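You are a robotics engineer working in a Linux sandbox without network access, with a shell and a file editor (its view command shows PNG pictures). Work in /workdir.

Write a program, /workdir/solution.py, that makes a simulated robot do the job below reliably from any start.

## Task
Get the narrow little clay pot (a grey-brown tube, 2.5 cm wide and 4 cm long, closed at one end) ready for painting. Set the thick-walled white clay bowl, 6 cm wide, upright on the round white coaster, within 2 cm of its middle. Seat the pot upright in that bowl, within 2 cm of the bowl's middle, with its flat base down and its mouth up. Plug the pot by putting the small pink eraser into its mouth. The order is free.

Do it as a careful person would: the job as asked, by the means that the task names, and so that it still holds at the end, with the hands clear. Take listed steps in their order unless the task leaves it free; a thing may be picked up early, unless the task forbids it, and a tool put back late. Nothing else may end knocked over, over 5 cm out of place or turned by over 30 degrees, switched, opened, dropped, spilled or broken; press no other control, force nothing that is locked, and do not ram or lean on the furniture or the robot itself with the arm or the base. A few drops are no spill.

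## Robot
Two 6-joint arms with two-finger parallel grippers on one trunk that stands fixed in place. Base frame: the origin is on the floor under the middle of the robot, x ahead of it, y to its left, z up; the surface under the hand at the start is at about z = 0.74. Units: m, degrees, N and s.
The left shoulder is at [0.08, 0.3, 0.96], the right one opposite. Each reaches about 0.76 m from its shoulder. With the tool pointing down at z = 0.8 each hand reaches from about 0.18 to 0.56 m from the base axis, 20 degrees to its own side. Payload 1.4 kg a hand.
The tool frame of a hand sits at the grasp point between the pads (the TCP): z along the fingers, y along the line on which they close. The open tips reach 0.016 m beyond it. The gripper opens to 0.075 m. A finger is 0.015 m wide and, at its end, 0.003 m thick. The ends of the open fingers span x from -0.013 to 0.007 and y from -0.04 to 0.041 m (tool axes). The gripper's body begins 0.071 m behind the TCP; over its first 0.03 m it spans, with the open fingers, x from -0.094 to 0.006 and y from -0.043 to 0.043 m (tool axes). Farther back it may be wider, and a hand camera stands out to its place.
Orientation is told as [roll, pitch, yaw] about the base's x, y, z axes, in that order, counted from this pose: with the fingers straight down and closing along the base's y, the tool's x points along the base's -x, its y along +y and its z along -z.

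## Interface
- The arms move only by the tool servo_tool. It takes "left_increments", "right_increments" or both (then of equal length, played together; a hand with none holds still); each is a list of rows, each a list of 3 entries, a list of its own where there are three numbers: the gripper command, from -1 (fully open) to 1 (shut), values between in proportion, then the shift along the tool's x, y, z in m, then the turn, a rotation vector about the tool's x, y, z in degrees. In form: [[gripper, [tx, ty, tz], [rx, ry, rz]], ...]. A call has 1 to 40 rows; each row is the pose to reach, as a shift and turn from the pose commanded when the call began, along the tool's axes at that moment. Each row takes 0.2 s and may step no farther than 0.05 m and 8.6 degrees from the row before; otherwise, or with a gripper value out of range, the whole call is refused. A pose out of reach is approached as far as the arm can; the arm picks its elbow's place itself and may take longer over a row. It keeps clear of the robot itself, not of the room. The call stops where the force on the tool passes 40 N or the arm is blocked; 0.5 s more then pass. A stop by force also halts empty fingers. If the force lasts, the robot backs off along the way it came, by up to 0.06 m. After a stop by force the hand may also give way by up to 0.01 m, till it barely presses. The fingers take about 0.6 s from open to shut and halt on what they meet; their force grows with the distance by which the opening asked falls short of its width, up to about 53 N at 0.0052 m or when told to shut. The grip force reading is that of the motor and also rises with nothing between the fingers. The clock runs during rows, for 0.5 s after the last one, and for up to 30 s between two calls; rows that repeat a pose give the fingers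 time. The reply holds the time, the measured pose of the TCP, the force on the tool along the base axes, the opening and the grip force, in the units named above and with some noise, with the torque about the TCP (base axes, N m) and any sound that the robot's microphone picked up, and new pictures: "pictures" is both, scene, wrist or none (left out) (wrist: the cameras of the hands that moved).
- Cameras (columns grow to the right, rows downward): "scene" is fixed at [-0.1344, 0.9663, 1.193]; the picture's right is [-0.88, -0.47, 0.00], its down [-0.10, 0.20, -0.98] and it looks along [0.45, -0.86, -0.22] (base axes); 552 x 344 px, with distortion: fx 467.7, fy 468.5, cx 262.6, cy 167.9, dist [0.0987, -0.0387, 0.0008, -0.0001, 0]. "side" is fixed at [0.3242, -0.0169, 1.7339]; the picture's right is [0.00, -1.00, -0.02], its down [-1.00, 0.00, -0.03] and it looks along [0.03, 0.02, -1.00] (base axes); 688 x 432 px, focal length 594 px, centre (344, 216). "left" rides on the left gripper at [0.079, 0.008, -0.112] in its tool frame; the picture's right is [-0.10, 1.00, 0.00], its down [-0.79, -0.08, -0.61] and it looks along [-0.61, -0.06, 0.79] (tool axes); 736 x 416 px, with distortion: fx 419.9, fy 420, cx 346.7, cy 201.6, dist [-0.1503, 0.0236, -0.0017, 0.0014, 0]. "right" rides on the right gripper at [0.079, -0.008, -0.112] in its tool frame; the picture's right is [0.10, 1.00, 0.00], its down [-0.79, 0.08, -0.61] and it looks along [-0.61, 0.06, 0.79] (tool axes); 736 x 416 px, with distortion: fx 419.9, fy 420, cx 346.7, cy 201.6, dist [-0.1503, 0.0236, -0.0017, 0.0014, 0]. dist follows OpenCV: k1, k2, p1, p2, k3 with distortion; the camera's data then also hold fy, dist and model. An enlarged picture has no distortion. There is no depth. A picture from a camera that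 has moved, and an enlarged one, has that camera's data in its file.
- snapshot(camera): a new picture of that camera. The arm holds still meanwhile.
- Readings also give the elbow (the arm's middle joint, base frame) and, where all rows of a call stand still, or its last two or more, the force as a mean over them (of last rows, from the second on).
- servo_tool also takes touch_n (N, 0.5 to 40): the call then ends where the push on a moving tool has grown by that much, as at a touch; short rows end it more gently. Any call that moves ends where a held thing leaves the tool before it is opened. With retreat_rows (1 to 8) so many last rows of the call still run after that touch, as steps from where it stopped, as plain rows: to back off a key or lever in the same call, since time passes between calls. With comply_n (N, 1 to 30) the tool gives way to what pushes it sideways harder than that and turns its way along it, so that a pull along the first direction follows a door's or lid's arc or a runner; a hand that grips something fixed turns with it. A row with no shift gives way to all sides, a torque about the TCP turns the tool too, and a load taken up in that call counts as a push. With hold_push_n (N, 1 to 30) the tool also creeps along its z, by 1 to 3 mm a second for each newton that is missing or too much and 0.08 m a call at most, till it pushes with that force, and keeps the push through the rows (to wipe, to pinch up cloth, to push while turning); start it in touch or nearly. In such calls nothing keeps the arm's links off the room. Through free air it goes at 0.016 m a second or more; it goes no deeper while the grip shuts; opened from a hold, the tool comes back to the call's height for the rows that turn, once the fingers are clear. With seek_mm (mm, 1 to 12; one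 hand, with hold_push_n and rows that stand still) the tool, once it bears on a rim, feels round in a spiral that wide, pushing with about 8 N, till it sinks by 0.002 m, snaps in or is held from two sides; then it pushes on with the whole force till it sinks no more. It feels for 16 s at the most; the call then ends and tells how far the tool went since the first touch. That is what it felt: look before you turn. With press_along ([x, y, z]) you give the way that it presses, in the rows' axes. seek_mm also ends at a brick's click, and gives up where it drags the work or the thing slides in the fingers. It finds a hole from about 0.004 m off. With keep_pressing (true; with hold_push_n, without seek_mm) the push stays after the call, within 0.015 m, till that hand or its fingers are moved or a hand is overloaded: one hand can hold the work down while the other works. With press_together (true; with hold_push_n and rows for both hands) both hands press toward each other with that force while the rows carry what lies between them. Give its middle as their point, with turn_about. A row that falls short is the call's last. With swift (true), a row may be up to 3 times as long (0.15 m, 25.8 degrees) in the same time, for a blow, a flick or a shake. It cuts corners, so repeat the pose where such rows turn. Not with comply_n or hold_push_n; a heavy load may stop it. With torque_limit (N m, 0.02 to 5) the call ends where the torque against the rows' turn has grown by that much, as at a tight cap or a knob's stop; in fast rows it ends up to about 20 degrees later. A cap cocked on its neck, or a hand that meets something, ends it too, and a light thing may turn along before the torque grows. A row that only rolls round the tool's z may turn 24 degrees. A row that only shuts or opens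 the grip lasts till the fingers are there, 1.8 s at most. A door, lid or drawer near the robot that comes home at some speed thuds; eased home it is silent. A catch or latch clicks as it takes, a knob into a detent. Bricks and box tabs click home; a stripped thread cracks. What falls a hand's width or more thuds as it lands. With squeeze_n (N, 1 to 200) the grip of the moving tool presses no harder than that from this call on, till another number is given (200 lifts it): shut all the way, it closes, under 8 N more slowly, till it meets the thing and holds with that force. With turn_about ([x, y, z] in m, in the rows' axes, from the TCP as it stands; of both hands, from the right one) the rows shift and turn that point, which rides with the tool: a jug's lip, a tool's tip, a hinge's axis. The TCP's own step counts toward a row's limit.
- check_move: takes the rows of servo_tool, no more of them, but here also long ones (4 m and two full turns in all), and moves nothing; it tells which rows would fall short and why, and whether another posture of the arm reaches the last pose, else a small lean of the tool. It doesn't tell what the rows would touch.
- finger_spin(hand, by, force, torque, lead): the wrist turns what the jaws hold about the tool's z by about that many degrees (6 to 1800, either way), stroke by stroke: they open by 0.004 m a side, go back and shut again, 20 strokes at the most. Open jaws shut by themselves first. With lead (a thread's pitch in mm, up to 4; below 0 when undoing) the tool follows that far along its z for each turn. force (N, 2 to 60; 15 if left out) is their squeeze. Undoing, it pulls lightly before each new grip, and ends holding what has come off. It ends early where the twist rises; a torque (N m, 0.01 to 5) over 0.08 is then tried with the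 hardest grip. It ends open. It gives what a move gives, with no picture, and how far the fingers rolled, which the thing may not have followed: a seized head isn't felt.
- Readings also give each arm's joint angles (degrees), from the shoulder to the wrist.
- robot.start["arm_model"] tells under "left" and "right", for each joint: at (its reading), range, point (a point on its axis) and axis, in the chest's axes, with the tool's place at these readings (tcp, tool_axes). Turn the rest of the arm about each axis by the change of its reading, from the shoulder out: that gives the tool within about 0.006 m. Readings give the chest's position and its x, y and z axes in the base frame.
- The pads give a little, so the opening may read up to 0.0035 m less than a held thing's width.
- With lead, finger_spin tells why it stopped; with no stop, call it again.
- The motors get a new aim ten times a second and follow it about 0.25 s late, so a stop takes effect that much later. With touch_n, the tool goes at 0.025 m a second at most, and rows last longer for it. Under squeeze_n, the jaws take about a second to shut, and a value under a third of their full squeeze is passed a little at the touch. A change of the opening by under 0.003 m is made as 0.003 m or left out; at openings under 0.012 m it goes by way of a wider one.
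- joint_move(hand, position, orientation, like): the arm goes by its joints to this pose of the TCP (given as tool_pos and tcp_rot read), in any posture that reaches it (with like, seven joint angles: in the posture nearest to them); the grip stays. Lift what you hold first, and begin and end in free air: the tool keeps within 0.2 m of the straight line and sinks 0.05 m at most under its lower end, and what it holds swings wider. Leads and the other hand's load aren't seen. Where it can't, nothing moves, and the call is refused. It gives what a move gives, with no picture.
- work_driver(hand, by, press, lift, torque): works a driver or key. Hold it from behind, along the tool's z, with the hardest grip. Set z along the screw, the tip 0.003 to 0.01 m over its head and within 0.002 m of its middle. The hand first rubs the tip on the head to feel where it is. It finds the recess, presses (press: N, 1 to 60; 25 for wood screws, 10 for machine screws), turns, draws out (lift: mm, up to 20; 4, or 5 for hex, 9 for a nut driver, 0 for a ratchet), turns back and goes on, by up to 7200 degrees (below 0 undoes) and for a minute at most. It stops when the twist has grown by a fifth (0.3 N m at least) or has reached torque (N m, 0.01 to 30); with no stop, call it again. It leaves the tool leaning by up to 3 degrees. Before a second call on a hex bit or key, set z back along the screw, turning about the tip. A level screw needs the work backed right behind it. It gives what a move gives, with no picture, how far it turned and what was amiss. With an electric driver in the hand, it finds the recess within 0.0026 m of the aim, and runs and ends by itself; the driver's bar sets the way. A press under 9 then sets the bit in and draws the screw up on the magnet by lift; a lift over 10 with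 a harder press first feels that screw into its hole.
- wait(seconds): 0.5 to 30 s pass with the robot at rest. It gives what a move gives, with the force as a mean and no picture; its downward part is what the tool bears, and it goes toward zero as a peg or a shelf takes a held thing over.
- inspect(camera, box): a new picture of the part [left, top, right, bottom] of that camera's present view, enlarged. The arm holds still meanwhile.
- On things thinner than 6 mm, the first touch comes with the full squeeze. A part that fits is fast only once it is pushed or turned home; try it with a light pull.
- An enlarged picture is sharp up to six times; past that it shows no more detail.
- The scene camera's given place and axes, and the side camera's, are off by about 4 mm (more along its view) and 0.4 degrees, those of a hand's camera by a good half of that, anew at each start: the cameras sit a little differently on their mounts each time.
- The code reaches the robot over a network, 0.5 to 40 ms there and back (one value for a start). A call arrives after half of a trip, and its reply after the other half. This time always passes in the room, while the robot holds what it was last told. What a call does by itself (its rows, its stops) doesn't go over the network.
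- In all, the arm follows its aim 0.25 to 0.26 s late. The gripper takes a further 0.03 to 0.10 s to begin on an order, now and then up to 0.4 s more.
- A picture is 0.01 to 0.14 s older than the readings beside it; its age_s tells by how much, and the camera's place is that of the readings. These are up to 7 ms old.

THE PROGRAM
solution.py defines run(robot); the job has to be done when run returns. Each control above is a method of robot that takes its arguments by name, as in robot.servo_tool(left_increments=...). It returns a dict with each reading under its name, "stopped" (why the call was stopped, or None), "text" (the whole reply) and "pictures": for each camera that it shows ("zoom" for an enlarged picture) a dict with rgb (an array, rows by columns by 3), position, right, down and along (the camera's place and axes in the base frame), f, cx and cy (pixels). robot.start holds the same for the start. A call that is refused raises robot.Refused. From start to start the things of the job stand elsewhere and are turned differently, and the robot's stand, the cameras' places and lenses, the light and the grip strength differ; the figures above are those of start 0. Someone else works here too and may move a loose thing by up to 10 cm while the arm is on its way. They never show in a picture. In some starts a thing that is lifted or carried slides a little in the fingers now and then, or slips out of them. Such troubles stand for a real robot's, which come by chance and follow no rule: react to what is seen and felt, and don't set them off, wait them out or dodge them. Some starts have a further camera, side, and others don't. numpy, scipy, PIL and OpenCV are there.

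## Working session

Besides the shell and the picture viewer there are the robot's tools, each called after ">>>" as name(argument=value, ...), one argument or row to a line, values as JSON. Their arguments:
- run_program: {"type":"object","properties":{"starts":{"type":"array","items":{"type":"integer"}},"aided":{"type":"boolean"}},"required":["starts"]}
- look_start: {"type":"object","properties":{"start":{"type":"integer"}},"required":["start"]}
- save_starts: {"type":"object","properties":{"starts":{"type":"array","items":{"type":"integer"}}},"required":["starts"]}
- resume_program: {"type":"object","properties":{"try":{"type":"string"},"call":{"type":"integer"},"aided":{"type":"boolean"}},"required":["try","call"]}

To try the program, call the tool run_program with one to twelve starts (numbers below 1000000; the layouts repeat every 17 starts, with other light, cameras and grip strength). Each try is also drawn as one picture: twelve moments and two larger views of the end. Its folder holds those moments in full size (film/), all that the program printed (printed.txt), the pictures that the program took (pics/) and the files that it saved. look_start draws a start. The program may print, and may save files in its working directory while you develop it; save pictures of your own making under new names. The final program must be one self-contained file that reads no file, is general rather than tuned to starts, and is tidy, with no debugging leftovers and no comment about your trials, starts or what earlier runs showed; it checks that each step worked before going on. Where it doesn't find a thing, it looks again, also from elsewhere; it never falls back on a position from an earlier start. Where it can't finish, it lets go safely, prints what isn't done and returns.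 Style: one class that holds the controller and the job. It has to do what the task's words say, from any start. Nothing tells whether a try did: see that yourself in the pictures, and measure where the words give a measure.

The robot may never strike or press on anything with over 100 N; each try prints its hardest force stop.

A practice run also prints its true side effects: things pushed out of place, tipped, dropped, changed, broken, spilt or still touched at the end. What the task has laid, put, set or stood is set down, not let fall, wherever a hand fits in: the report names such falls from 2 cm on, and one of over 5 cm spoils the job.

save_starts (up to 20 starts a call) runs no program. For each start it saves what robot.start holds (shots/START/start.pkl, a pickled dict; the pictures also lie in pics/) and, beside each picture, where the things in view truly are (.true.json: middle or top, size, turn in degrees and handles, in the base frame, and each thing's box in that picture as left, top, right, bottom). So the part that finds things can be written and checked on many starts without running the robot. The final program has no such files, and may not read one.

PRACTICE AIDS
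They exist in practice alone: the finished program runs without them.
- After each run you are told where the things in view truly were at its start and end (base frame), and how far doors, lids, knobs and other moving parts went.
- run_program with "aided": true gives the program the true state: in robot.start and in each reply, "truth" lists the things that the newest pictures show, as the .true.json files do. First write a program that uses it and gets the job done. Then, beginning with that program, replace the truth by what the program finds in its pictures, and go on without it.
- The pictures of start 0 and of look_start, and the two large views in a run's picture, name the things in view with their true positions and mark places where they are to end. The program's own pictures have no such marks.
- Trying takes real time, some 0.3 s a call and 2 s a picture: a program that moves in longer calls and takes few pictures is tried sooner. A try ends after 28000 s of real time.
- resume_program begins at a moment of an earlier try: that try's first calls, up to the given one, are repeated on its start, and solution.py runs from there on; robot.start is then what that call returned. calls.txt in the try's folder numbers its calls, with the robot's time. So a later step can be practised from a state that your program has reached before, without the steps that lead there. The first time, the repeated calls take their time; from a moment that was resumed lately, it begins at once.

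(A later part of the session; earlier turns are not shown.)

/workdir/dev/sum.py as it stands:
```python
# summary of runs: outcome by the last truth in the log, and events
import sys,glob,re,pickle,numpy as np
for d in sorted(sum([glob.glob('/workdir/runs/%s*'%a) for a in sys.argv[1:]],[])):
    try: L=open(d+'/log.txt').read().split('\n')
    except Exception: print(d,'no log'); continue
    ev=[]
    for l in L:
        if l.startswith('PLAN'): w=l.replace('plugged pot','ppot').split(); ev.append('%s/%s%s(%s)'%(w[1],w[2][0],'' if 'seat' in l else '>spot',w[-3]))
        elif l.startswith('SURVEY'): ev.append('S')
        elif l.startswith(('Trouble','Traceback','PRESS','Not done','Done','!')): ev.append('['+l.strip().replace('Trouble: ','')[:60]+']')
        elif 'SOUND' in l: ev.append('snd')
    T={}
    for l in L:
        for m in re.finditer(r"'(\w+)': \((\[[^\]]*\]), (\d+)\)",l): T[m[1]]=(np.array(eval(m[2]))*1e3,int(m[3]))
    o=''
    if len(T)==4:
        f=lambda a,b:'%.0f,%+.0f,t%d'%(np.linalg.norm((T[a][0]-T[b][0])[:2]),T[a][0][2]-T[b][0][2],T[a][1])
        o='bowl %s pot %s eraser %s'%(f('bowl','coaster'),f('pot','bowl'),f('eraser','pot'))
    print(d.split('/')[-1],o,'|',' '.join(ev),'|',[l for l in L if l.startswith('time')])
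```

>>> run_program(
  starts=[3,4,8,9,12,13,14,15,16],
  aided=true,
)

```text
start 3: the program ran to its end; ended at 773 s after 512 calls; force stops 0; side effects: none; picture: runs/022_start3/film.png
truly, at the start (base frame, m): clay pinch bowl middle [0.488, 0.14, 0.751], turned -179.0 degrees; round clay coaster middle [0.508, -0.071, 0.744], turned 47.0 degrees; tall clay pot middle [0.547, -0.115, 0.752], turned -27.0 degrees; pink eraser middle [0.609, 0.091, 0.753], turned -157.0 degrees; sanding sponge middle [0.493, 0.273, 0.753]; terracotta clay pack middle [0.51, -0.2, 0.755], turned -90.0 degrees; front end flap middle [0.618, -0.341, 0.892], turned to 22.0 degrees (shut -90.0, open 22.0); round sponge middle [0.533, -0.451, 0.754]; emery cloth middle [0.591, 0.35, 0.743], its own corners [[0.541, 0.376, 0.755], [0.497, 0.304, 0.744], [0.708, 0.337, 0.745], [0.674, 0.384, 0.74]], 100% lying open; yellow slip cup middle [0.585, -0.221, 0.756], turned -90.0 degrees; paper towel middle [0.556, 0.146, 0.74], its own corners [[0.483, 0.225, 0.74], [0.491, 0.042, 0.74], [0.646, 0.054, 0.74], [0.61, 0.266, 0.74]], 100% lying open; clay stopper middle [0.511, 0.073, 0.748], turned -90.0 degrees; clay pack middle [0.678, -0.334, 0.774], turned -85.0 degrees; pink sponge middle [0.65, 0.435, 0.756]; paper towel middle [0.562, 0.086, 0.741], its own corners [[0.479, 0.22, 0.74], [0.502, -0.088, 0.74], [0.681, -0.007, 0.74], [0.642, 0.231, 0.741]], 100% lying open; small clay dish middle [0.56, 0.047, 0.747], turned -90.0 degrees
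truly, at the end (base frame, m): clay pinch bowl middle [0.509, -0.074, 0.757], turned 96.0 degrees; round clay coaster middle [0.507, -0.071, 0.744], turned 46.0 degrees; tall clay pot middle [0.509, -0.075, 0.778], turned -145.0 degrees; pink eraser middle [0.51, -0.076, 0.791], turned -144.0 degrees; front end flap middle [0.618, -0.341, 0.892], turned to 22.0 degrees (shut -90.0, open 22.0); sanding sponge middle [0.493, 0.273, 0.753]; terracotta clay pack middle [0.51, -0.2, 0.755], turned -90.0 degrees; round sponge middle [0.533, -0.451, 0.754]; emery cloth middle [0.591, 0.35, 0.743], its own corners [[0.541, 0.376, 0.755], [0.497, 0.304, 0.744], [0.708, 0.337, 0.745], [0.674, 0.384, 0.74]], 100% lying open; yellow slip cup middle [0.585, -0.221, 0.756], turned -90.0 degrees; paper towel middle [0.556, 0.146, 0.74], its own corners [[0.483, 0.225, 0.74], [0.491, 0.042, 0.74], [0.646, 0.054, 0.74], [0.61, 0.266, 0.74]], 100% lying open; lump of soft clay middle [0.47, 0.635, 0.766]; clay pack middle [0.678, -0.334, 0.774], turned -85.0 degrees; clay stopper middle [0.511, 0.073, 0.748], turned -90.0 degrees; pink sponge middle [0.65, 0.435, 0.756]; canvas board middle [0.495, 0.63, 0.746], turned -90.0 degrees
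truly, parts that move: front end flap turns from -90 (shut) to 22 (open) degrees: 22 at the start, 22 to 22 on the way, 22 at the end; near side flap turns from -90 (shut) to 78 (open) degrees: 78 at the start, 78 to 78 on the way, 78 at the end; far side flap turns from -90 (shut) to 26 (open) degrees: 26 at the start, 26 to 26 on the way, 26 at the end
Trouble: the pot slipped from the fingers
Trouble: a move fell short: stopped in row 1 (right hand): the held thing left the tool; the commanded pose is now the measured one
Trouble: the plugged pot did not stay in place
Done.
time 1306 cpu 360

start 4: the program ran to its end; ended at 629 s after 465 calls; force stops 0; side effects: none; picture: runs/022_start4/film.png
truly, at the start (base frame, m): clay pinch bowl middle [0.415, 0.055, 0.751], turned 18.0 degrees; round clay coaster middle [0.445, -0.115, 0.744], turned -90.0 degrees; tall clay pot middle [0.408, -0.197, 0.753], turned -170.0 degrees; pink eraser middle [0.52, 0.005, 0.753], turned -39.0 degrees; terracotta clay pack middle [0.41, -0.3, 0.755], turned -90.0 degrees; yellow slip cup middle [0.485, -0.321, 0.756], turned -90.0 degrees; emery cloth middle [0.491, 0.25, 0.743], its own corners [[0.441, 0.276, 0.755], [0.397, 0.204, 0.744], [0.608, 0.237, 0.745], [0.574, 0.284, 0.74]], 100% lying open; sanding sponge middle [0.393, 0.173, 0.753]; front end flap middle [0.518, -0.441, 0.892], turned to 22.0 degrees (shut -90.0, open 22.0); pink sponge middle [0.55, 0.335, 0.756]; near side flap middle [0.639, -0.326, 0.871], turned to 78.0 degrees (shut -90.0, open 78.0); steel pottery rib middle [0.525, -0.139, 0.741], turned -90.0 degrees; clay pack middle [0.578, -0.434, 0.774], turned -85.0 degrees; clay coil middle [0.508, -0.109, 0.745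], turned -132.0 degrees; care card middle [0.565, 0.44, 0.74], its own corners [[0.499, 0.407, 0.74], [0.626, 0.398, 0.74], [0.631, 0.473, 0.74], [0.504, 0.482, 0.74]], 100% lying open; lump of soft clay middle [0.37, 0.535, 0.766]
truly, at the end (base frame, m): clay pinch bowl middle [0.444, -0.119, 0.757], turned -12.0 degrees; round clay coaster middle [0.444, -0.118, 0.744], turned -89.0 degrees; tall clay pot middle [0.444, -0.119, 0.778], turned 164.0 degrees; pink eraser middle [0.444, -0.119, 0.79], turned 111.0 degrees; front end flap middle [0.518, -0.441, 0.892], turned to 22.0 degrees (shut -90.0, open 22.0); terracotta clay pack middle [0.41, -0.3, 0.755], turned -90.0 degrees; yellow slip cup middle [0.485, -0.321, 0.756], turned -90.0 degrees; sanding sponge middle [0.393, 0.173, 0.753]; emery cloth middle [0.491, 0.25, 0.743], its own corners [[0.441, 0.276, 0.755], [0.397, 0.204, 0.744], [0.608, 0.237, 0.745], [0.574, 0.284, 0.74]], 100% lying open; pink sponge middle [0.55, 0.335, 0.756]; near side flap middle [0.639, -0.326, 0.871], turned to 78.0 degrees (shut -90.0, open 78.0); round sponge middle [0.433, -0.551, 0.754]; clay pack middle [0.578, -0.434, 0.774], turned -85.0 degrees; care card middle [0.565, 0.44, 0.74], its own corners [[0.499, 0.407, 0.74], [0.626, 0.398, 0.74], [0.631, 0.473, 0.74], [0.504, 0.482, 0.74]], 100% lying open; steel pottery rib middle [0.525, -0.138, 0.741], turned -91.0 degrees; clay coil middle [0.508, -0.11, 0.745], turned -132.0 degrees
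truly, parts that move: front end flap turns from -90 (shut) to 22 (open) degrees: 22 at the start, 22 to 22 on the way, 22 at the end; near side flap turns from -90 (shut) to 78 (open) degrees: 78 at the start, 78 to 78 on the way, 78 at the end; far side flap turns from -90 (shut) to 26 (open) degrees: 26 at the start, 26 to 26 on the way, 26 at the end
Trouble: the eraser kept catching on the rim of the pot
Done.
time 1159 cpu 283

start 8: the program ran to its end; ended at 464 s after 327 calls; force stops 0; side effects: none; picture: runs/022_start8/film.png
truly, at the start (base frame, m): clay pinch bowl middle [0.456, 0.195, 0.751], turned -74.0 degrees; round clay coaster middle [0.462, 0.008, 0.744], turned 79.0 degrees; tall clay pot middle [0.469, -0.05, 0.752], turned -5.0 degrees; pink eraser middle [0.53, 0.215, 0.753], turned 122.0 degrees; sanding sponge middle [0.443, 0.323, 0.753]; front end flap middle [0.568, -0.291, 0.892], turned to 22.0 degrees (shut -90.0, open 22.0); round sponge middle [0.483, -0.401, 0.754]; terracotta clay pack middle [0.46, -0.15, 0.755], turned -90.0 degrees; paper towel middle [0.506, 0.196, 0.74], its own corners [[0.433, 0.275, 0.74], [0.441, 0.092, 0.74], [0.596, 0.104, 0.74], [0.56, 0.316, 0.74]], 100% lying open; emery cloth middle [0.541, 0.4, 0.743], its own corners [[0.491, 0.426, 0.755], [0.447, 0.354, 0.744], [0.658, 0.387, 0.745], [0.624, 0.434, 0.74]], 100% lying open; yellow slip cup middle [0.535, -0.171, 0.756], turned -90.0 degrees; clay stopper middle [0.461, 0.123, 0.748], turned -90.0 degrees; paper towel middle [0.512, 0.136, 0.741], its own corners [[0.428, 0.27, 0.74], [0.452, -0.038, 0.74], [0.631, 0.043, 0.74], [0.592, 0.281, 0.741]], 100% lying open; clay pack middle [0.628, -0.284, 0.774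], turned -85.0 degrees; small clay dish middle [0.51, 0.097, 0.747], turned -90.0 degrees; steel modelling tool middle [0.606, 0.181, 0.743], turned 91.0 degrees
truly, at the end (base frame, m): clay pinch bowl middle [0.463, 0.004, 0.757], turned -65.0 degrees; round clay coaster middle [0.462, 0.007, 0.744], turned 76.0 degrees; tall clay pot middle [0.463, 0.004, 0.778], turned -68.0 degrees; pink eraser middle [0.463, 0.005, 0.787], turned 149.0 degrees; front end flap middle [0.568, -0.291, 0.892], turned to 22.0 degrees (shut -90.0, open 22.0); sanding sponge middle [0.443, 0.323, 0.753]; round sponge middle [0.483, -0.401, 0.754]; terracotta clay pack middle [0.46, -0.15, 0.755], turned -90.0 degrees; emery cloth middle [0.541, 0.4, 0.743], its own corners [[0.491, 0.426, 0.755], [0.447, 0.354, 0.744], [0.658, 0.387, 0.745], [0.624, 0.434, 0.74]], 100% lying open; paper towel middle [0.506, 0.196, 0.74], its own corners [[0.433, 0.275, 0.74], [0.441, 0.092, 0.74], [0.596, 0.104, 0.74], [0.56, 0.316, 0.74]], 100% lying open; yellow slip cup middle [0.535, -0.171, 0.756], turned -90.0 degrees; clay stopper middle [0.461, 0.123, 0.748], turned -90.0 degrees; clay pack middle [0.628, -0.284, 0.774], turned -85.0 degrees; paper towel middle [0.512, 0.136, 0.741], its own corners [[0.429, 0.27, 0.74], [0.452, -0.038, 0.74], [0.631, 0.043, 0.74], [0.592, 0.281, 0.741]], 100% lying open; pink sponge middle [0.6, 0.485, 0.756]; far side flap middle [0.708, -0.357, 0.894], turned to 26.0 degrees (shut -90.0, open 26.0)
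truly, parts that move: front end flap turns from -90 (shut) to 22 (open) degrees: 22 at the start, 22 to 22 on the way, 22 at the end; far side flap turns from -90 (shut) to 26 (open) degrees: 26 at the start, 26 to 26 on the way, 26 at the end; near side flap turns from -90 (shut) to 78 (open) degrees: 78 at the start, 78 to 78 on the way, 78 at the end
Done.
time 918 cpu 197

start 9: the program ran to its end; ended at 398 s after 282 calls; force stops 0; side effects: none; picture: runs/022_start9/film.png
truly, at the start (base frame, m): clay pinch bowl middle [0.628, 0.062, 0.751], turned 96.0 degrees; round clay coaster middle [0.554, -0.102, 0.744], turned -14.0 degrees; tall clay pot middle [0.561, -0.172, 0.76], turned -71.0 degrees; pink eraser middle [0.59, 0.122, 0.753], turned 179.0 degrees; sanding sponge middle [0.543, 0.223, 0.753]; terracotta clay pack middle [0.56, -0.25, 0.755], turned -90.0 degrees; yellow slip cup middle [0.635, -0.271, 0.756], turned -90.0 degrees; emery cloth middle [0.641, 0.3, 0.743], its own corners [[0.591, 0.326, 0.755], [0.547, 0.254, 0.744], [0.758, 0.287, 0.745], [0.724, 0.334, 0.74]], 100% lying open; front end flap middle [0.668, -0.391, 0.892], turned to 22.0 degrees (shut -90.0, open 22.0); round sponge middle [0.583, -0.501, 0.754]; paper towel middle [0.606, 0.096, 0.74], its own corners [[0.533, 0.175, 0.74], [0.541, -0.008, 0.74], [0.696, 0.004, 0.74], [0.66, 0.216, 0.74]], 100% lying open; lump of soft clay middle [0.52, 0.585, 0.766]; pink sponge middle [0.7, 0.385, 0.756]; canvas board middle [0.545, 0.58, 0.746], turned -90.0 degrees; clay stopper middle [0.561, 0.023, 0.748], turned -90.0 degrees; clay pack middle [0.728, -0.384, 0.774], turned -85.0 degrees
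truly, at the end (base frame, m): clay pinch bowl middle [0.557, -0.104, 0.757], turned 107.0 degrees; round clay coaster middle [0.555, -0.101, 0.744], turned -14.0 degrees; tall clay pot middle [0.557, -0.104, 0.778], turned 28.0 degrees; pink eraser middle [0.558, -0.104, 0.792], turned -133.0 degrees; terracotta clay pack middle [0.56, -0.25, 0.755], turned -90.0 degrees; sanding sponge middle [0.543, 0.223, 0.753]; front end flap middle [0.668, -0.391, 0.892], turned to 22.0 degrees (shut -90.0, open 22.0); round sponge middle [0.583, -0.501, 0.754]; yellow slip cup middle [0.635, -0.271, 0.756], turned -90.0 degrees; emery cloth middle [0.641, 0.3, 0.743], its own corners [[0.591, 0.326, 0.755], [0.547, 0.254, 0.744], [0.758, 0.287, 0.745], [0.724, 0.334, 0.74]], 100% lying open; canvas board middle [0.545, 0.58, 0.746], turned -90.0 degrees; clay roller middle [0.605, 0.58, 0.765], turned -90.0 degrees; pink sponge middle [0.7, 0.385, 0.756]; paper towel middle [0.606, 0.096, 0.74], its own corners [[0.533, 0.175, 0.74], [0.541, -0.008, 0.74], [0.696, 0.004, 0.74], [0.66, 0.216, 0.74]], 100% lying open; clay pack middle [0.728, -0.384, 0.774], turned -85.0 degrees
truly, parts that move: front end flap turns from -90 (shut) to 22 (open) degrees: 22 at the start, 22 to 22 on the way, 22 at the end; near side flap turns from -90 (shut) to 78 (open) degrees: 78 at the start, 78 to 78 on the way, 78 at the end
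Done.
time 779 cpu 151

start 12: the program ran to its end; ended at 899 s after 573 calls; force stops 0; side effects: none; picture: runs/022_start12/film.png
truly, at the start (base frame, m): clay pinch bowl middle [0.448, 0.234, 0.751], turned 69.0 degrees; round clay coaster middle [0.438, 0.06, 0.744], turned 42.0 degrees; tall clay pot middle [0.469, 0.003, 0.752], turned -5.0 degrees; pink eraser middle [0.58, 0.168, 0.753], turned -56.0 degrees; sanding sponge middle [0.443, 0.373, 0.753]; round sponge middle [0.483, -0.351, 0.754]; front end flap middle [0.568, -0.241, 0.892], turned to 22.0 degrees (shut -90.0, open 22.0); paper towel middle [0.506, 0.246, 0.74], its own corners [[0.433, 0.325, 0.74], [0.441, 0.142, 0.74], [0.596, 0.154, 0.74], [0.56, 0.366, 0.74]], 100% lying open; clay stopper middle [0.461, 0.173, 0.748], turned -90.0 degrees; paper towel middle [0.512, 0.186, 0.741], its own corners [[0.428, 0.32, 0.74], [0.452, 0.012, 0.74], [0.631, 0.093, 0.74], [0.592, 0.331, 0.741]], 100% lying open; small clay dish middle [0.51, 0.147, 0.747], turned -90.0 degrees; emery cloth middle [0.541, 0.45, 0.743], its own corners [[0.491, 0.476, 0.755], [0.447, 0.404, 0.744], [0.658, 0.437, 0.745], [0.624, 0.484, 0.74]], 100% lying open; terracotta clay pack middle [0.46, -0.1, 0.755], turned -90.0 degrees; steel modelling tool middle [0.606, 0.231, 0.743], turned 91.0 degrees; yellow slip cup middle [0.535, -0.121, 0.756], turned -90.0 degrees; clay pack middle [0.628, -0.234, 0.774], turned -85.0 degrees
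truly, at the end (base frame, m): clay pinch bowl middle [0.44, 0.062, 0.757], turned -5.0 degrees; round clay coaster middle [0.44, 0.062, 0.744], turned 38.0 degrees; tall clay pot middle [0.44, 0.06, 0.777], turned -91.0 degrees; pink eraser middle [0.442, 0.059, 0.791], turned -35.0 degrees; sanding sponge middle [0.443, 0.373, 0.753]; round sponge middle [0.483, -0.351, 0.754]; front end flap middle [0.568, -0.241, 0.892], turned to 22.0 degrees (shut -90.0, open 22.0); clay stopper middle [0.467, 0.171, 0.748], turned -92.0 degrees; paper towel middle [0.516, 0.243, 0.74], its own corners [[0.446, 0.325, 0.74], [0.447, 0.142, 0.74], [0.602, 0.147, 0.74], [0.574, 0.36, 0.74]], 100% lying open; emery cloth middle [0.541, 0.45, 0.743], its own corners [[0.491, 0.476, 0.755], [0.447, 0.404, 0.744], [0.658, 0.437, 0.745], [0.624, 0.484, 0.74]], 100% lying open; paper towel middle [0.519, 0.183, 0.742], its own corners [[0.443, 0.32, 0.74], [0.451, 0.012, 0.74], [0.633, 0.086, 0.74], [0.606, 0.322, 0.74]], 100% lying open; small clay dish middle [0.515, 0.144, 0.747], turned -92.0 degrees; terracotta clay pack middle [0.46, -0.1, 0.755], turned -90.0 degrees; steel modelling tool middle [0.609, 0.23, 0.743], turned 88.0 degrees; yellow slip cup middle [0.535, -0.121, 0.756], turned -90.0 degrees; clay pack middle [0.628, -0.234, 0.774], turned -85.0 degrees
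truly, parts that move: front end flap turns from -90 (shut) to 22 (open) degrees: 22 at the start, 22 to 22 on the way, 22 at the end; far side flap turns from -90 (shut) to 26 (open) degrees: 26 at the start, 26 to 26 on the way, 26 at the end; near side flap turns from -90 (shut) to 78 (open) degrees: 78 at the start, 78 to 78 on the way, 78 at the end
Trouble: the pot was not where it had been
Trouble: the bowl slipped from the fingers
Done.
time 1481 cpu 452

start 13: the program ran to its end; ended at 367 s after 253 calls; force stops 0; side effects: none; picture: runs/022_start13/film.png
truly, at the start (base frame, m): clay pinch bowl middle [0.467, 0.112, 0.751], turned -90.0 degrees; round clay coaster middle [0.495, -0.015, 0.744], turned -90.0 degrees; tall clay pot middle [0.458, -0.097, 0.753], turned -170.0 degrees; pink eraser middle [0.535, 0.14, 0.753], turned -91.0 degrees; sanding sponge middle [0.443, 0.273, 0.753]; terracotta clay pack middle [0.46, -0.2, 0.755], turned -90.0 degrees; front end flap middle [0.568, -0.341, 0.892], turned to 22.0 degrees (shut -90.0, open 22.0); emery cloth middle [0.541, 0.35, 0.743], its own corners [[0.491, 0.376, 0.755], [0.447, 0.304, 0.744], [0.658, 0.337, 0.745], [0.624, 0.384, 0.74]], 100% lying open; yellow slip cup middle [0.535, -0.221, 0.756], turned -90.0 degrees; round sponge middle [0.483, -0.451, 0.754]; paper towel middle [0.506, 0.146, 0.74], its own corners [[0.433, 0.225, 0.74], [0.441, 0.042, 0.74], [0.596, 0.054, 0.74], [0.56, 0.266, 0.74]], 100% lying open; clay pack middle [0.628, -0.334, 0.774], turned -85.0 degrees; clay stopper middle [0.461, 0.073, 0.748], turned -90.0 degrees; pink sponge middle [0.6, 0.435, 0.756]; paper towel middle [0.512, 0.086, 0.741], its own corners [[0.429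, 0.22, 0.74], [0.452, -0.088, 0.74], [0.631, -0.007, 0.74], [0.592, 0.231, 0.741]], 100% lying open; steel modelling tool middle [0.606, 0.131, 0.743], turned 91.0 degrees
truly, at the end (base frame, m): clay pinch bowl middle [0.493, -0.014, 0.757], turned -99.0 degrees; round clay coaster middle [0.495, -0.015, 0.744], turned -90.0 degrees; tall clay pot middle [0.493, -0.013, 0.778], turned -171.0 degrees; pink eraser middle [0.493, -0.014, 0.793], turned -152.0 degrees; front end flap middle [0.568, -0.341, 0.892], turned to 22.0 degrees (shut -90.0, open 22.0); sanding sponge middle [0.443, 0.273, 0.753]; terracotta clay pack middle [0.46, -0.2, 0.755], turned -90.0 degrees; round sponge middle [0.483, -0.451, 0.754]; emery cloth middle [0.541, 0.35, 0.743], its own corners [[0.491, 0.376, 0.755], [0.447, 0.304, 0.744], [0.658, 0.337, 0.745], [0.624, 0.384, 0.74]], 100% lying open; yellow slip cup middle [0.535, -0.221, 0.756], turned -90.0 degrees; clay pack middle [0.628, -0.334, 0.774], turned -85.0 degrees; paper towel middle [0.506, 0.146, 0.74], its own corners [[0.433, 0.225, 0.74], [0.441, 0.042, 0.74], [0.596, 0.054, 0.74], [0.56, 0.266, 0.74]], 100% lying open; clay stopper middle [0.461, 0.073, 0.748], turned -90.0 degrees; near side flap middle [0.689, -0.226, 0.871], turned to 78.0 degrees (shut -90.0, open 78.0); canvas board middle [0.445, 0.63, 0.746], turned -90.0 degrees; far side flap middle [0.708, -0.407, 0.894], turned to 26.0 degrees (shut -90.0, open 26.0)
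truly, parts that move: front end flap turns from -90 (shut) to 22 (open) degrees: 22 at the start, 22 to 22 on the way, 22 at the end; near side flap turns from -90 (shut) to 78 (open) degrees: 78 at the start, 78 to 78 on the way, 78 at the end; far side flap turns from -90 (shut) to 26 (open) degrees: 26 at the start, 26 to 26 on the way, 26 at the end
Done.
time 757 cpu 154

start 14: the program ran to its end; ended at 312 s after 212 calls; force stops 0; side effects: none; picture: runs/022_start14/film.png
truly, at the start (base frame, m): clay pinch bowl middle [0.647, 0.316, 0.751], turned -62.0 degrees; round clay coaster middle [0.564, 0.051, 0.744], turned -123.0 degrees; tall clay pot middle [0.556, -0.009, 0.76], turned -73.0 degrees; pink eraser middle [0.6, 0.237, 0.753], turned 161.0 degrees; round sponge middle [0.583, -0.351, 0.754]; front end flap middle [0.668, -0.241, 0.892], turned to 22.0 degrees (shut -90.0, open 22.0); terracotta clay pack middle [0.56, -0.1, 0.755], turned -90.0 degrees; lump of soft clay middle [0.52, 0.735, 0.766]; yellow slip cup middle [0.635, -0.121, 0.756], turned -90.0 degrees; canvas board middle [0.545, 0.73, 0.746], turned -90.0 degrees; clay pack middle [0.728, -0.234, 0.774], turned -85.0 degrees; sanding sponge middle [0.543, 0.373, 0.753]; clay roller middle [0.605, 0.73, 0.765], turned -90.0 degrees; green clay shaper middle [0.75, -0.384, 0.745], turned -90.0 degrees; emery cloth middle [0.641, 0.45, 0.743], its own corners [[0.591, 0.476, 0.755], [0.547, 0.404, 0.744], [0.758, 0.437, 0.745], [0.724, 0.484, 0.74]], 100% lying open; far side flap middle [0.808, -0.307, 0.894], turned to 26.0 degrees (shut -90.0, open 26.0)
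truly, at the end (base frame, m): clay pinch bowl middle [0.562, 0.05, 0.757], turned -112.0 degrees; round clay coaster middle [0.564, 0.051, 0.744], turned -123.0 degrees; tall clay pot middle [0.563, 0.05, 0.778], turned -23.0 degrees; pink eraser middle [0.563, 0.05, 0.788], turned 122.0 degrees; sanding sponge middle [0.543, 0.373, 0.753]; round sponge middle [0.583, -0.351, 0.754]; front end flap middle [0.668, -0.241, 0.892], turned to 22.0 degrees (shut -90.0, open 22.0); clay stopper middle [0.561, 0.173, 0.748], turned -90.0 degrees; paper towel middle [0.606, 0.246, 0.74], its own corners [[0.533, 0.325, 0.74], [0.541, 0.142, 0.74], [0.696, 0.154, 0.74], [0.66, 0.366, 0.74]], 100% lying open; emery cloth middle [0.641, 0.45, 0.743], its own corners [[0.591, 0.476, 0.755], [0.547, 0.404, 0.744], [0.758, 0.437, 0.745], [0.724, 0.484, 0.74]], 100% lying open; terracotta clay pack middle [0.56, -0.1, 0.755], turned -90.0 degrees; paper towel middle [0.612, 0.186, 0.741], its own corners [[0.529, 0.32, 0.74], [0.552, 0.012, 0.74], [0.731, 0.093, 0.74], [0.692, 0.331, 0.741]], 100% lying open; small clay dish middle [0.61, 0.147, 0.747], turned -90.0 degrees; yellow slip cup middle [0.635, -0.121, 0.756], turned -90.0 degrees; toothpick middle [0.665, 0.143, 0.742], turned -168.0 degrees; steel modelling tool middle [0.706, 0.231, 0.743], turned 91.0 degrees
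truly, parts that move: front end flap turns from -90 (shut) to 22 (open) degrees: 22 at the start, 22 to 22 on the way, 22 at the end; far side flap turns from -90 (shut) to 26 (open) degrees: 26 at the start, 26 to 26 on the way, 26 at the end; near side flap turns from -90 (shut) to 78 (open) degrees: 78 at the start, 78 to 78 on the way, 78 at the end
Done.
time 580 cpu 117

start 15: the program ran to its end; ended at 507 s after 353 calls; force stops 0; side effects: none; picture: runs/022_start15/film.png
truly, at the start (base frame, m): clay pinch bowl middle [0.604, 0.087, 0.751], turned -43.0 degrees; round clay coaster middle [0.505, -0.136, 0.744], turned -147.0 degrees; tall clay pot middle [0.553, -0.193, 0.752], turned -144.0 degrees; pink eraser middle [0.635, -0.006, 0.753], turned 26.0 degrees; terracotta clay pack middle [0.51, -0.3, 0.755], turned -90.0 degrees; sanding sponge middle [0.493, 0.173, 0.753]; yellow slip cup middle [0.585, -0.321, 0.756], turned -90.0 degrees; emery cloth middle [0.591, 0.25, 0.743], its own corners [[0.541, 0.276, 0.755], [0.497, 0.204, 0.744], [0.708, 0.237, 0.745], [0.674, 0.284, 0.74]], 100% lying open; front end flap middle [0.618, -0.441, 0.892], turned to 22.0 degrees (shut -90.0, open 22.0); lump of soft clay middle [0.47, 0.535, 0.766]; pink sponge middle [0.65, 0.335, 0.756]; canvas board middle [0.495, 0.53, 0.746], turned -90.0 degrees; clay roller middle [0.555, 0.53, 0.765], turned -90.0 degrees; round sponge middle [0.533, -0.551, 0.754]; steel pottery rib middle [0.625, -0.139, 0.741], turned -90.0 degrees; clay coil middle [0.608, -0.109, 0.745], turned -132.0 degrees
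truly, at the end (base frame, m): clay pinch bowl middle [0.504, -0.14, 0.757], turned -82.0 degrees; round clay coaster middle [0.504, -0.138, 0.744], turned -147.0 degrees; tall clay pot middle [0.503, -0.138, 0.779], turned -130.0 degrees; pink eraser middle [0.504, -0.138, 0.79], turned 33.0 degrees; terracotta clay pack middle [0.51, -0.3, 0.755], turned -90.0 degrees; front end flap middle [0.618, -0.441, 0.892], turned to 22.0 degrees (shut -90.0, open 22.0); lump of soft clay middle [0.47, 0.535, 0.766]; sanding sponge middle [0.493, 0.173, 0.753]; yellow slip cup middle [0.585, -0.321, 0.756], turned -90.0 degrees; canvas board middle [0.495, 0.53, 0.746], turned -90.0 degrees; emery cloth middle [0.591, 0.25, 0.743], its own corners [[0.541, 0.276, 0.755], [0.497, 0.204, 0.744], [0.708, 0.237, 0.745], [0.674, 0.284, 0.74]], 100% lying open; clay roller middle [0.555, 0.53, 0.765], turned -90.0 degrees; round sponge middle [0.533, -0.551, 0.754]; pink sponge middle [0.65, 0.335, 0.756]; clay pack middle [0.678, -0.434, 0.774], turned -85.0 degrees; near side flap middle [0.739, -0.326, 0.871], turned to 78.0 degrees (shut -90.0, open 78.0)
truly, parts that move: front end flap turns from -90 (shut) to 22 (open) degrees: 22 at the start, 22 to 22 on the way, 22 at the end; near side flap turns from -90 (shut) to 78 (open) degrees: 78 at the start, 78 to 78 on the way, 78 at the end; far side flap turns from -90 (shut) to 26 (open) degrees: 26 at the start, 26 to 26 on the way, 26 at the end
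Done.
time 973 cpu 209

start 16: the program ran to its end; ended at 508 s after 329 calls; force stops 0; side effects: none; picture: runs/022_start16/film.png
truly, at the start (base frame, m): clay pinch bowl middle [0.507, 0.167, 0.751], turned 39.0 degrees; round clay coaster middle [0.535, -0.026, 0.744], turned 88.0 degrees; tall clay pot middle [0.507, -0.097, 0.753], turned -169.0 degrees; pink eraser middle [0.622, 0.086, 0.753], turned -3.0 degrees; sanding sponge middle [0.493, 0.273, 0.753]; terracotta clay pack middle [0.51, -0.2, 0.755], turned -90.0 degrees; front end flap middle [0.618, -0.341, 0.892], turned to 22.0 degrees (shut -90.0, open 22.0); round sponge middle [0.533, -0.451, 0.754]; emery cloth middle [0.591, 0.35, 0.743], its own corners [[0.541, 0.376, 0.755], [0.497, 0.304, 0.744], [0.708, 0.337, 0.745], [0.674, 0.384, 0.74]], 100% lying open; yellow slip cup middle [0.585, -0.221, 0.756], turned -90.0 degrees; paper towel middle [0.556, 0.146, 0.74], its own corners [[0.483, 0.225, 0.74], [0.491, 0.042, 0.74], [0.646, 0.054, 0.74], [0.61, 0.266, 0.74]], 100% lying open; clay stopper middle [0.511, 0.073, 0.748], turned -90.0 degrees; clay pack middle [0.678, -0.334, 0.774], turned -85.0 degrees; paper towel middle [0.562, 0.086, 0.741], its own corners [[0.478, 0.22, 0.741], [0.502, -0.088, 0.74], [0.681, -0.007, 0.74], [0.642, 0.231, 0.741]], 100% lying open; pink sponge middle [0.65, 0.435, 0.756]; small clay dish middle [0.56, 0.047, 0.747], turned -90.0 degrees
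truly, at the end (base frame, m): clay pinch bowl middle [0.533, -0.026, 0.757], turned -60.0 degrees; round clay coaster middle [0.534, -0.026, 0.744], turned 88.0 degrees; tall clay pot middle [0.533, -0.026, 0.778], turned -170.0 degrees; pink eraser middle [0.533, -0.025, 0.789], turned -43.0 degrees; sanding sponge middle [0.493, 0.273, 0.753]; front end flap middle [0.618, -0.341, 0.892], turned to 22.0 degrees (shut -90.0, open 22.0); terracotta clay pack middle [0.51, -0.2, 0.755], turned -90.0 degrees; round sponge middle [0.533, -0.451, 0.754]; emery cloth middle [0.591, 0.35, 0.743], its own corners [[0.541, 0.376, 0.755], [0.497, 0.304, 0.744], [0.708, 0.337, 0.745], [0.674, 0.384, 0.74]], 100% lying open; yellow slip cup middle [0.585, -0.221, 0.756], turned -90.0 degrees; paper towel middle [0.556, 0.146, 0.74], its own corners [[0.483, 0.225, 0.74], [0.491, 0.042, 0.74], [0.646, 0.054, 0.74], [0.61, 0.266, 0.74]], 100% lying open; lump of soft clay middle [0.47, 0.635, 0.766]; clay stopper middle [0.511, 0.073, 0.748], turned -90.0 degrees; pink sponge middle [0.65, 0.435, 0.756]; canvas board middle [0.495, 0.63, 0.746], turned -90.0 degrees; clay pack middle [0.678, -0.334, 0.774], turned -85.0 degrees
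truly, parts that move: front end flap turns from -90 (shut) to 22 (open) degrees: 22 at the start, 22 to 22 on the way, 22 at the end; near side flap turns from -90 (shut) to 78 (open) degrees: 78 at the start, 78 to 78 on the way, 78 at the end; far side flap turns from -90 (shut) to 26 (open) degrees: 26 at the start, 26 to 26 on the way, 26 at the end
Done.
time 962 cpu 193
```

```bash
cd /workdir && python dev/sum.py 022; grep SEAT runs/022*/log.txt | cut -c1-200
```

```text
022_start12 bowl 0,+13,t0 pot 2,+20,t9 eraser 2,+14,t9 | S pot/l>spot(0.58) pot/l>spot(0.82) eraser/l(0.73) [the pot was not where it had been] S eraser/l>spot(0.82) eraser/l(1.07) bowl/l(1.18) [the bowl slipped from the fingers] S bowl/l(1.16) ppot/l(1.20) ppot/l(1.16) ppot/l(1.19) [Done.] | ['time 1481 cpu 452']
022_start13 bowl 2,+13,t0 pot 1,+21,t2 eraser 1,+15,t3 | S pot/r>spot(0.56) eraser/l(0.85) eraser/l(0.88) bowl/l(1.13) ppot/l(1.17) [Done.] | ['time 757 cpu 154']
022_start14 bowl 2,+13,t0 pot 1,+21,t1 eraser 0,+10,t0 | S pot/l>spot(0.80) eraser/l(0.75) bowl/l(1.13) ppot/l(1.16) [Done.] | ['time 580 cpu 117']
022_start15 bowl 2,+13,t0 pot 2,+22,t2 eraser 1,+11,t3 | S pot/r>spot(0.33) pot/r>spot(0.82) eraser/l(0.50) bowl/l(0.84) ppot/r(1.19) ppot/r(1.19) ppot/r(1.19) [Done.] | ['time 973 cpu 209']
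022_start16 bowl 1,+13,t0 pot 0,+21,t1 eraser 1,+11,t2 | S pot/r>spot(0.45) pot/r>spot(0.77) eraser/l>spot(0.52) eraser/r(0.69) bowl/l(1.10) ppot/r(1.10) ppot/r(1.11) [Done.] | ['time 962 cpu 193']
022_start3 bowl 4,+13,t0 pot 1,+21,t4 eraser 1,+13,t4 | S pot/r>spot(0.06) [the pot slipped from the fingers] [a move fell short: stopped in row 1 (right hand): the held t] S pot/r>spot(0.14) eraser/l(0.81) bowl/l(1.10) ppot/r(1.19) [the plugged pot did not stay in place] S ppot/r>spot(0.51) ppot/r>spot(0.78) ppot/r(1.19) ppot/r(1.19) [Done.] | ['time 1306 cpu 360']
022_start4 bowl 1,+13,t0 pot 0,+21,t1 eraser 0,+12,t2 | S pot/r>spot(0.45) eraser/r(0.87) [the eraser kept catching on the rim of the pot] S eraser/r(1.10) bowl/r(1.17) ppot/r(1.20) ppot/r(1.16) [Done.] | ['time 1159 cpu 283']
022_start8 bowl 3,+13,t0 pot 0,+21,t1 eraser 1,+9,t1 | S pot/l>spot(0.47) pot/l>spot(0.76) eraser/l(0.95) bowl/l(1.17) ppot/l(1.18) ppot/r(1.15) [Done.] | ['time 918 cpu 197']
022_start9 bowl 4,+13,t0 pot 0,+21,t3 eraser 1,+14,t2 | S eraser/l>spot(0.83) eraser/r(1.00) bowl/l(0.07) ppot/r(-0.08) ppot/r(1.16) [Done.] | ['time 779 cpu 151']
runs/022_start12/log.txt: SEAT used [0. 0. 0.] base [112.9  17.3  12.9] lean [-28.6 -49.5] true tilt 89 bowl yaw 69.0
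runs/022_start12/log.txt: SEAT used [0. 0. 0.] base [-1.2  0.9  9.3] lean [  0.2 -11.5] true tilt 13 bowl yaw -5.0
runs/022_start12/log.txt: SEAT used [-1.1 -2.7  0. ] base [-2.4  0.3  9.7] lean [ 6.  -7.6] true tilt 10 bowl yaw -5.0
runs/022_start12/log.txt: SEAT used [-0.5 -2.1  0. ] base [-1.5  0.3  8.8] lean [ 5.6 -6.1] true tilt 9 bowl yaw -5.0
runs/022_start13/log.txt: SEAT used [0. 0. 0.] base [-1.9  0.8 10.5] lean [ 1.7 -1.1] true tilt 2 bowl yaw -99.0
runs/022_start14/log.txt: SEAT used [0. 0. 0.] base [-0.7  0.5 11.2] lean [-0.6 -0.6] true tilt 1 bowl yaw -112.0
runs/022_start15/log.txt: SEAT used [0. 0. 0.] base [-96.2 -91.1  12. ] lean [-49.1  29.5] true tilt 89 bowl yaw -43.0
runs/022_start15/log.txt: SEAT used [0. 0. 0.] base [0.  0.4 9.9] lean [-8.2 -4.9] true tilt 10 bowl yaw -83.0
runs/022_start15/log.txt: SEAT used [-2.6 -1.2  0. ] base [ 1.5  0.3 10.4] lean [-11.5  -1.3] true tilt 11 bowl yaw -82.0
runs/022_start15/log.txt: SEAT used [-2.2 -0.1  0. ] base [-1.5  0.5 11. ] lean [1.5 1.5] true tilt 2 bowl yaw -82.0
runs/022_start16/log.txt: SEAT used [0. 0. 0.] base [  -3.4 -144.    11.7] lean [-49.5  28.8] true tilt 89 bowl yaw 39.0
runs/022_start16/log.txt: SEAT used [0. 0. 0.] base [-0.3  1.4  9.9] lean [-4.5 -9.7] true tilt 10 bowl yaw -60.0
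runs/022_start16/log.txt: SEAT used [-1.7 -1.6  0. ] base [-1.6 -1.1 11. ] lean [1.1 1.5] true tilt 1 bowl yaw -60.0
runs/022_start3/log.txt: SEAT used [0. 0. 0.] base [ 9.2 83.3  5.3] lean [-49.6  28.6] true tilt 89 bowl yaw 96.0
runs/022_start3/log.txt: SEAT used [0. 0. 0.] base [-0.3 -1.1  9.5] lean [8.1 4.6] true tilt 10 bowl yaw 96.0
runs/022_start3/log.txt: SEAT used [2.3 0.4 0. ] base [ 0.6 -0.4 10.2] lean [ 2.4 -2.3] true tilt 4 bowl yaw 96.0
runs/022_start4/log.txt: SEAT used [0. 0. 0.] base [-0.4  1.  10.7] lean [ -1.1 -12. ] true tilt 12 bowl yaw -12.0
runs/022_start4/log.txt: SEAT used [-0.7 -2.8  0. ] base [-0.3 -1.2 11.6] lean [0.9 1.7] true tilt 1 bowl yaw -12.0
runs/022_start8/log.txt: SEAT used [0. 0. 0.] base [99.9 64.5 12.2] lean [ 0.3 57.3] true tilt 90 bowl yaw -74.0
runs/022_start8/log.txt: SEAT used [0. 0. 0.] base [-1.4  0.1 10. ] lean [ -2.4 -10.2] true tilt 11 bowl yaw -65.0
runs/022_start8/log.txt: SEAT used [-2.1 -3.1  0. ] base [-0.6 -0.1 11.6] lean [-1.2  2.6] true tilt 1 bowl yaw -65.0
runs/022_start9/log.txt: SEAT used [0. 0. 0.] base [ 0.  -1.2  9.6] lean [7.3 5.8] true tilt 10 bowl yaw 106.0
runs/022_start9/log.txt: SEAT used [2.3 0.6 0. ] base [ 0.5 -0.3 10. ] lean [2.1 2.3] true tilt 3 bowl yaw 107.0
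```

```bash
cd /workdir && grep -v "^  glide\|^    fit" runs/022_start4/log.txt | sed 's/  */ /g; s/\[ /[/g' | sed -n '/PLAN eraser r/,/Trouble/p' | cut -c1-200 | head -70
```

```text
PLAN eraser right lean 30 z [0.47, -0.17, -0.86] -> seat v 0.87 t 105
 fingers r 32.0 -> 31.6 force 0.2 
 look r [0.1 -2. -1.8] 0.5 
 settle r by [-0.4 1.5 -27.8] miss [2.5 0.3 2.9] 0.4 calls 1
 look r [-0.6 1.1 -0.7] 0.1 
 settle r by [-2. -1.4 -20.2] miss [-0.7 -0.1 -1. ] 0.4 calls 2
 look r [0.2 -0. -0.1] 0.0 
 fingers r 0.0 -> 14.9 force 16.8 
 PICKED
 look r [-0.2 0.2 -0.1] 0.1 {'eraser': ([0.52, 0.004, 0.773], 0)}
 dest pot [529.5 -156.3 771.9] score 0.61 z [0.46, 0.16, -0.88] free 7.1
 outlook (array([507.9, 55.1, 929.9]), array([0.1, -0.6, -0.8]))
 look r [0.5 0.6 -0.1] 0.3 l [-0.1 -0.4 0.1] 0.1 {'eraser': ([0.53, -0.148, 0.819], 1)}
 settle r by [1.3 1.3 -22. ] miss [-0.2 -0.2 0.6] 0.5 calls 3
 look r [0.3 -0.3 0.4] 0.1 l [0. -0.1 0. ] 0.0 {'eraser': ([0.532, -0.147, 0.799], 3)}
 settle r by [-0.7 0.6 -1.5] miss [-0.2 0.1 0.5] 0.6 calls 3
 look r [0.1 -0.3 0. ] 0.0 l [0. -0.1 0. ] 0.0 {'eraser': ([0.531, -0.147, 0.798], 3)}
 sink 4.9 [-0.9 -1.2 10.4] [0.6 0.9 7.9] [1.2 0.2 6.8] [1. 0.5 4.9]
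 settle r by [-1. -0.5 9.1] miss [-1.6 -0.7 -0.3] 1.0 calls 2
 look r [-0.1 0.1 0.1] 0.1 l [0.3 -0.2 0.3] 0.0 {'eraser': ([0.529, -0.147, 0.797], 4)}
 settle r by [2.3 0.6 0.2] miss [-0.7 -1.4 -0.4] 1.7 calls 6
 look r [0. 0.8 -0. ] 0.1 l [-0. -0. -0.1] 0.0 {'eraser': ([0.531, -0.147, 0.797], 3)}
 sink 4.9 [-0.6 -0.7 9.5] [1.3 1.3 8.7] [-1.1 0.1 5.5] [1.9 -0.5 5. ] [0.9 -0.3 4.9]
 settle r by [-0.9 0.3 9.1] miss [-0.5 -0.9 -1. ] 0.7 calls 1
 look r [-0.1 0. -0.3] 0.0 l [-0. -0.1 -0.1] 0.0 {'eraser': ([0.53, -0.147, 0.797], 3)}
 settle r by [1.7 0.8 1. ] miss [-1.1 -1. -0.2] 1.5 calls 6
 look r [-0. 0.5 -0.1] 0.1 l [-0. 0.1 0. ] 0.0 {'eraser': ([0.531, -0.147, 0.798], 5)}
 settle r by [0.9 0.7 -0.6] miss [0.2 0. 0.6] 0.4 calls 4
 look r [0. -0.1 0. ] 0.1 l [-0. -0.1 0. ] 0.0 {'eraser': ([0.532, -0.147, 0.798], 5)}
 sink 4.6 [0.1 -1. 11.8] [1. -0.5 9.1] [-0. 0. 6.1] [0.7 -0.6 4.6]
 settle r by [-0.7 0.6 9.4] miss [-1.4 -0.8 -2.5] 0.7 calls 2
 look r [0. 0. -0.1] 0.0 l [0.1 -0.1 0. ] 0.0 {'pot': ([0.532, -0.147, 0.761], 0), 'eraser': ([0.53, -0.147, 0.795], 5)}
 settle r by [2.8 0.6 2.1] miss [-0.1 0.3 0.4] 1.6 calls 4
 look r [0.5 -0.2 0.1] 0.1 l [0.1 -0.1 0. ] 0.0 {'eraser': ([0.533, -0.146, 0.798], 4)}
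 settle r by [-0.8 -0.7 -1. ] miss [0.2 -0.3 0.8] 0.4 calls 1
 look r [0. 0.2 0. ] 0.1 l [0. -0.1 -0. ] 0.0 {'eraser': ([0.533, -0.147, 0.798], 4)}
 sink 4.8 [1. 0.4 11. ] [1.7 0.4 9.2] [0.4 0. 6.8] [-0.3 -0.2 4.8]
 settle r by [0.3 0.2 9.2] miss [-0.4 0. -1.7] 0.2 calls 1
 look r [-0. 0. -0.] 0.0 l [0. -0.1 -0. ] 0.0 {'eraser': ([0.532, -0.147, 0.796], 4)}
 sink 4.9 [0.6 -0.2 9.1] [-1. -0.1 5.5] [0.9 -0.6 4.9]
 settle r by [-0.9 0.6 9.1] miss [-1. -1.3 -0.8] 1.0 calls 1
 look r [0.1 0.3 0.3] 0.1 l [0. 0. 0.1] 0.0 {'pot': ([0.531, -0.147, 0.761], 0), 'eraser': ([0.531, -0.148, 0.798], 6)}
 settle r by [0.6 0.9 -0.6] miss [0. -0.1 1. ] 0.7 calls 1
 look r [0.1 -0.5 -0.2] 0.1 l [0. -0.1 0.1] 0.0 {'eraser': ([0.532, -0.147, 0.798], 5)}
 sink 4.4 [0.8 0.2 12.7] [0.3 -0.1 9.7] [0.3 0.5 6.5] [0.4 -1.1 4.4]
 settle r by [-0.4 1.1 9.6] miss [-0.7 -0.6 -1.5] 0.4 calls 2
Trouble: the eraser kept catching on the rim of the pot
PLAN eraser right lean 10 z [0.17, -0.12, -0.98] -> seat v 1.10 t 324
 fingers r 32.0 -> 32.9 force 0.1 
 look r [-0.9 -1.1 -0.1] 0.2 
 settle r by [2.3 1.2 -26.1] miss [-0.1 0.6 -0.4] 0.3 calls 1
 look r [-0.4 0.7 -0.2] 0.1 
 settle r by [0.4 -1.2 -17.5] miss [-1. 0.3 0.5] 1.0 calls 2
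 look r [-0.1 -0.2 -0.1] 0.1 
 fingers r 0.0 -> 15.1 force 16.8 
 PICKED
 look r [0.1 0. -0.1] 0.0 {'eraser': ([0.39, -0.069, 0.772], 4)}
 dest pot [530.4 -155.7 771.8] score 1.04 z [0.08, 0.11, -0.99] free 12.2
 outlook (array([362. , 7.3, 941.9]), array([0.4, -0.4, -0.8]))
 look r [0.5 1.2 -0.3] 0.3 l [-0.1 -0.5 -0.6] 0.4 {'eraser': ([0.532, -0.145, 0.817], 2)}
 settle r by [0.2 -0.5 -19.8] miss [0.1 0.2 0.5] 0.2 calls 1
 look r [0.2 -0.7 -0. ] 0.2 l [-0.1 -0.2 -0.1] 0.0 {'eraser': ([0.532, -0.148, 0.798], 3)}
 settle r by [-0.3 1.6 -0.3] miss [-0.1 -0.4 2.5] 0.8 calls 6
 look r [1.1 -0.3 0.9] 0.2 l [-0.1 -0. -0. ] 0.0 {'eraser': ([0.532, -0.147, 0.801], 3)}
 settle r by [-0.7 0.7 -3.2] miss [0.6 -0.1 -0.5] 0.5 calls 3
 look r [-0.1 -0.1 -0.1] 0.0 l [-0. -0. -0.] 0.0 {'eraser': ([0.532, -0.146, 0.797], 3)}
 sink -1.0 [0.2 0.6 11.2] [-0.9 -0.3 8. ] [2. 0.4 5.2] [0.2 0.5 3.7] [0.2 -0.1 -0.4] [0.3 0.8 -1. ]
 fingers r 32.0 -> 32.1 force 0.0 
 look l [-0. -0. -0.] 0.0 r [-0.1 0.4 -0.3] 0.1 {'eraser': ([0.532, -0.146, 0.773], 1)}
 plug top 43.7
```

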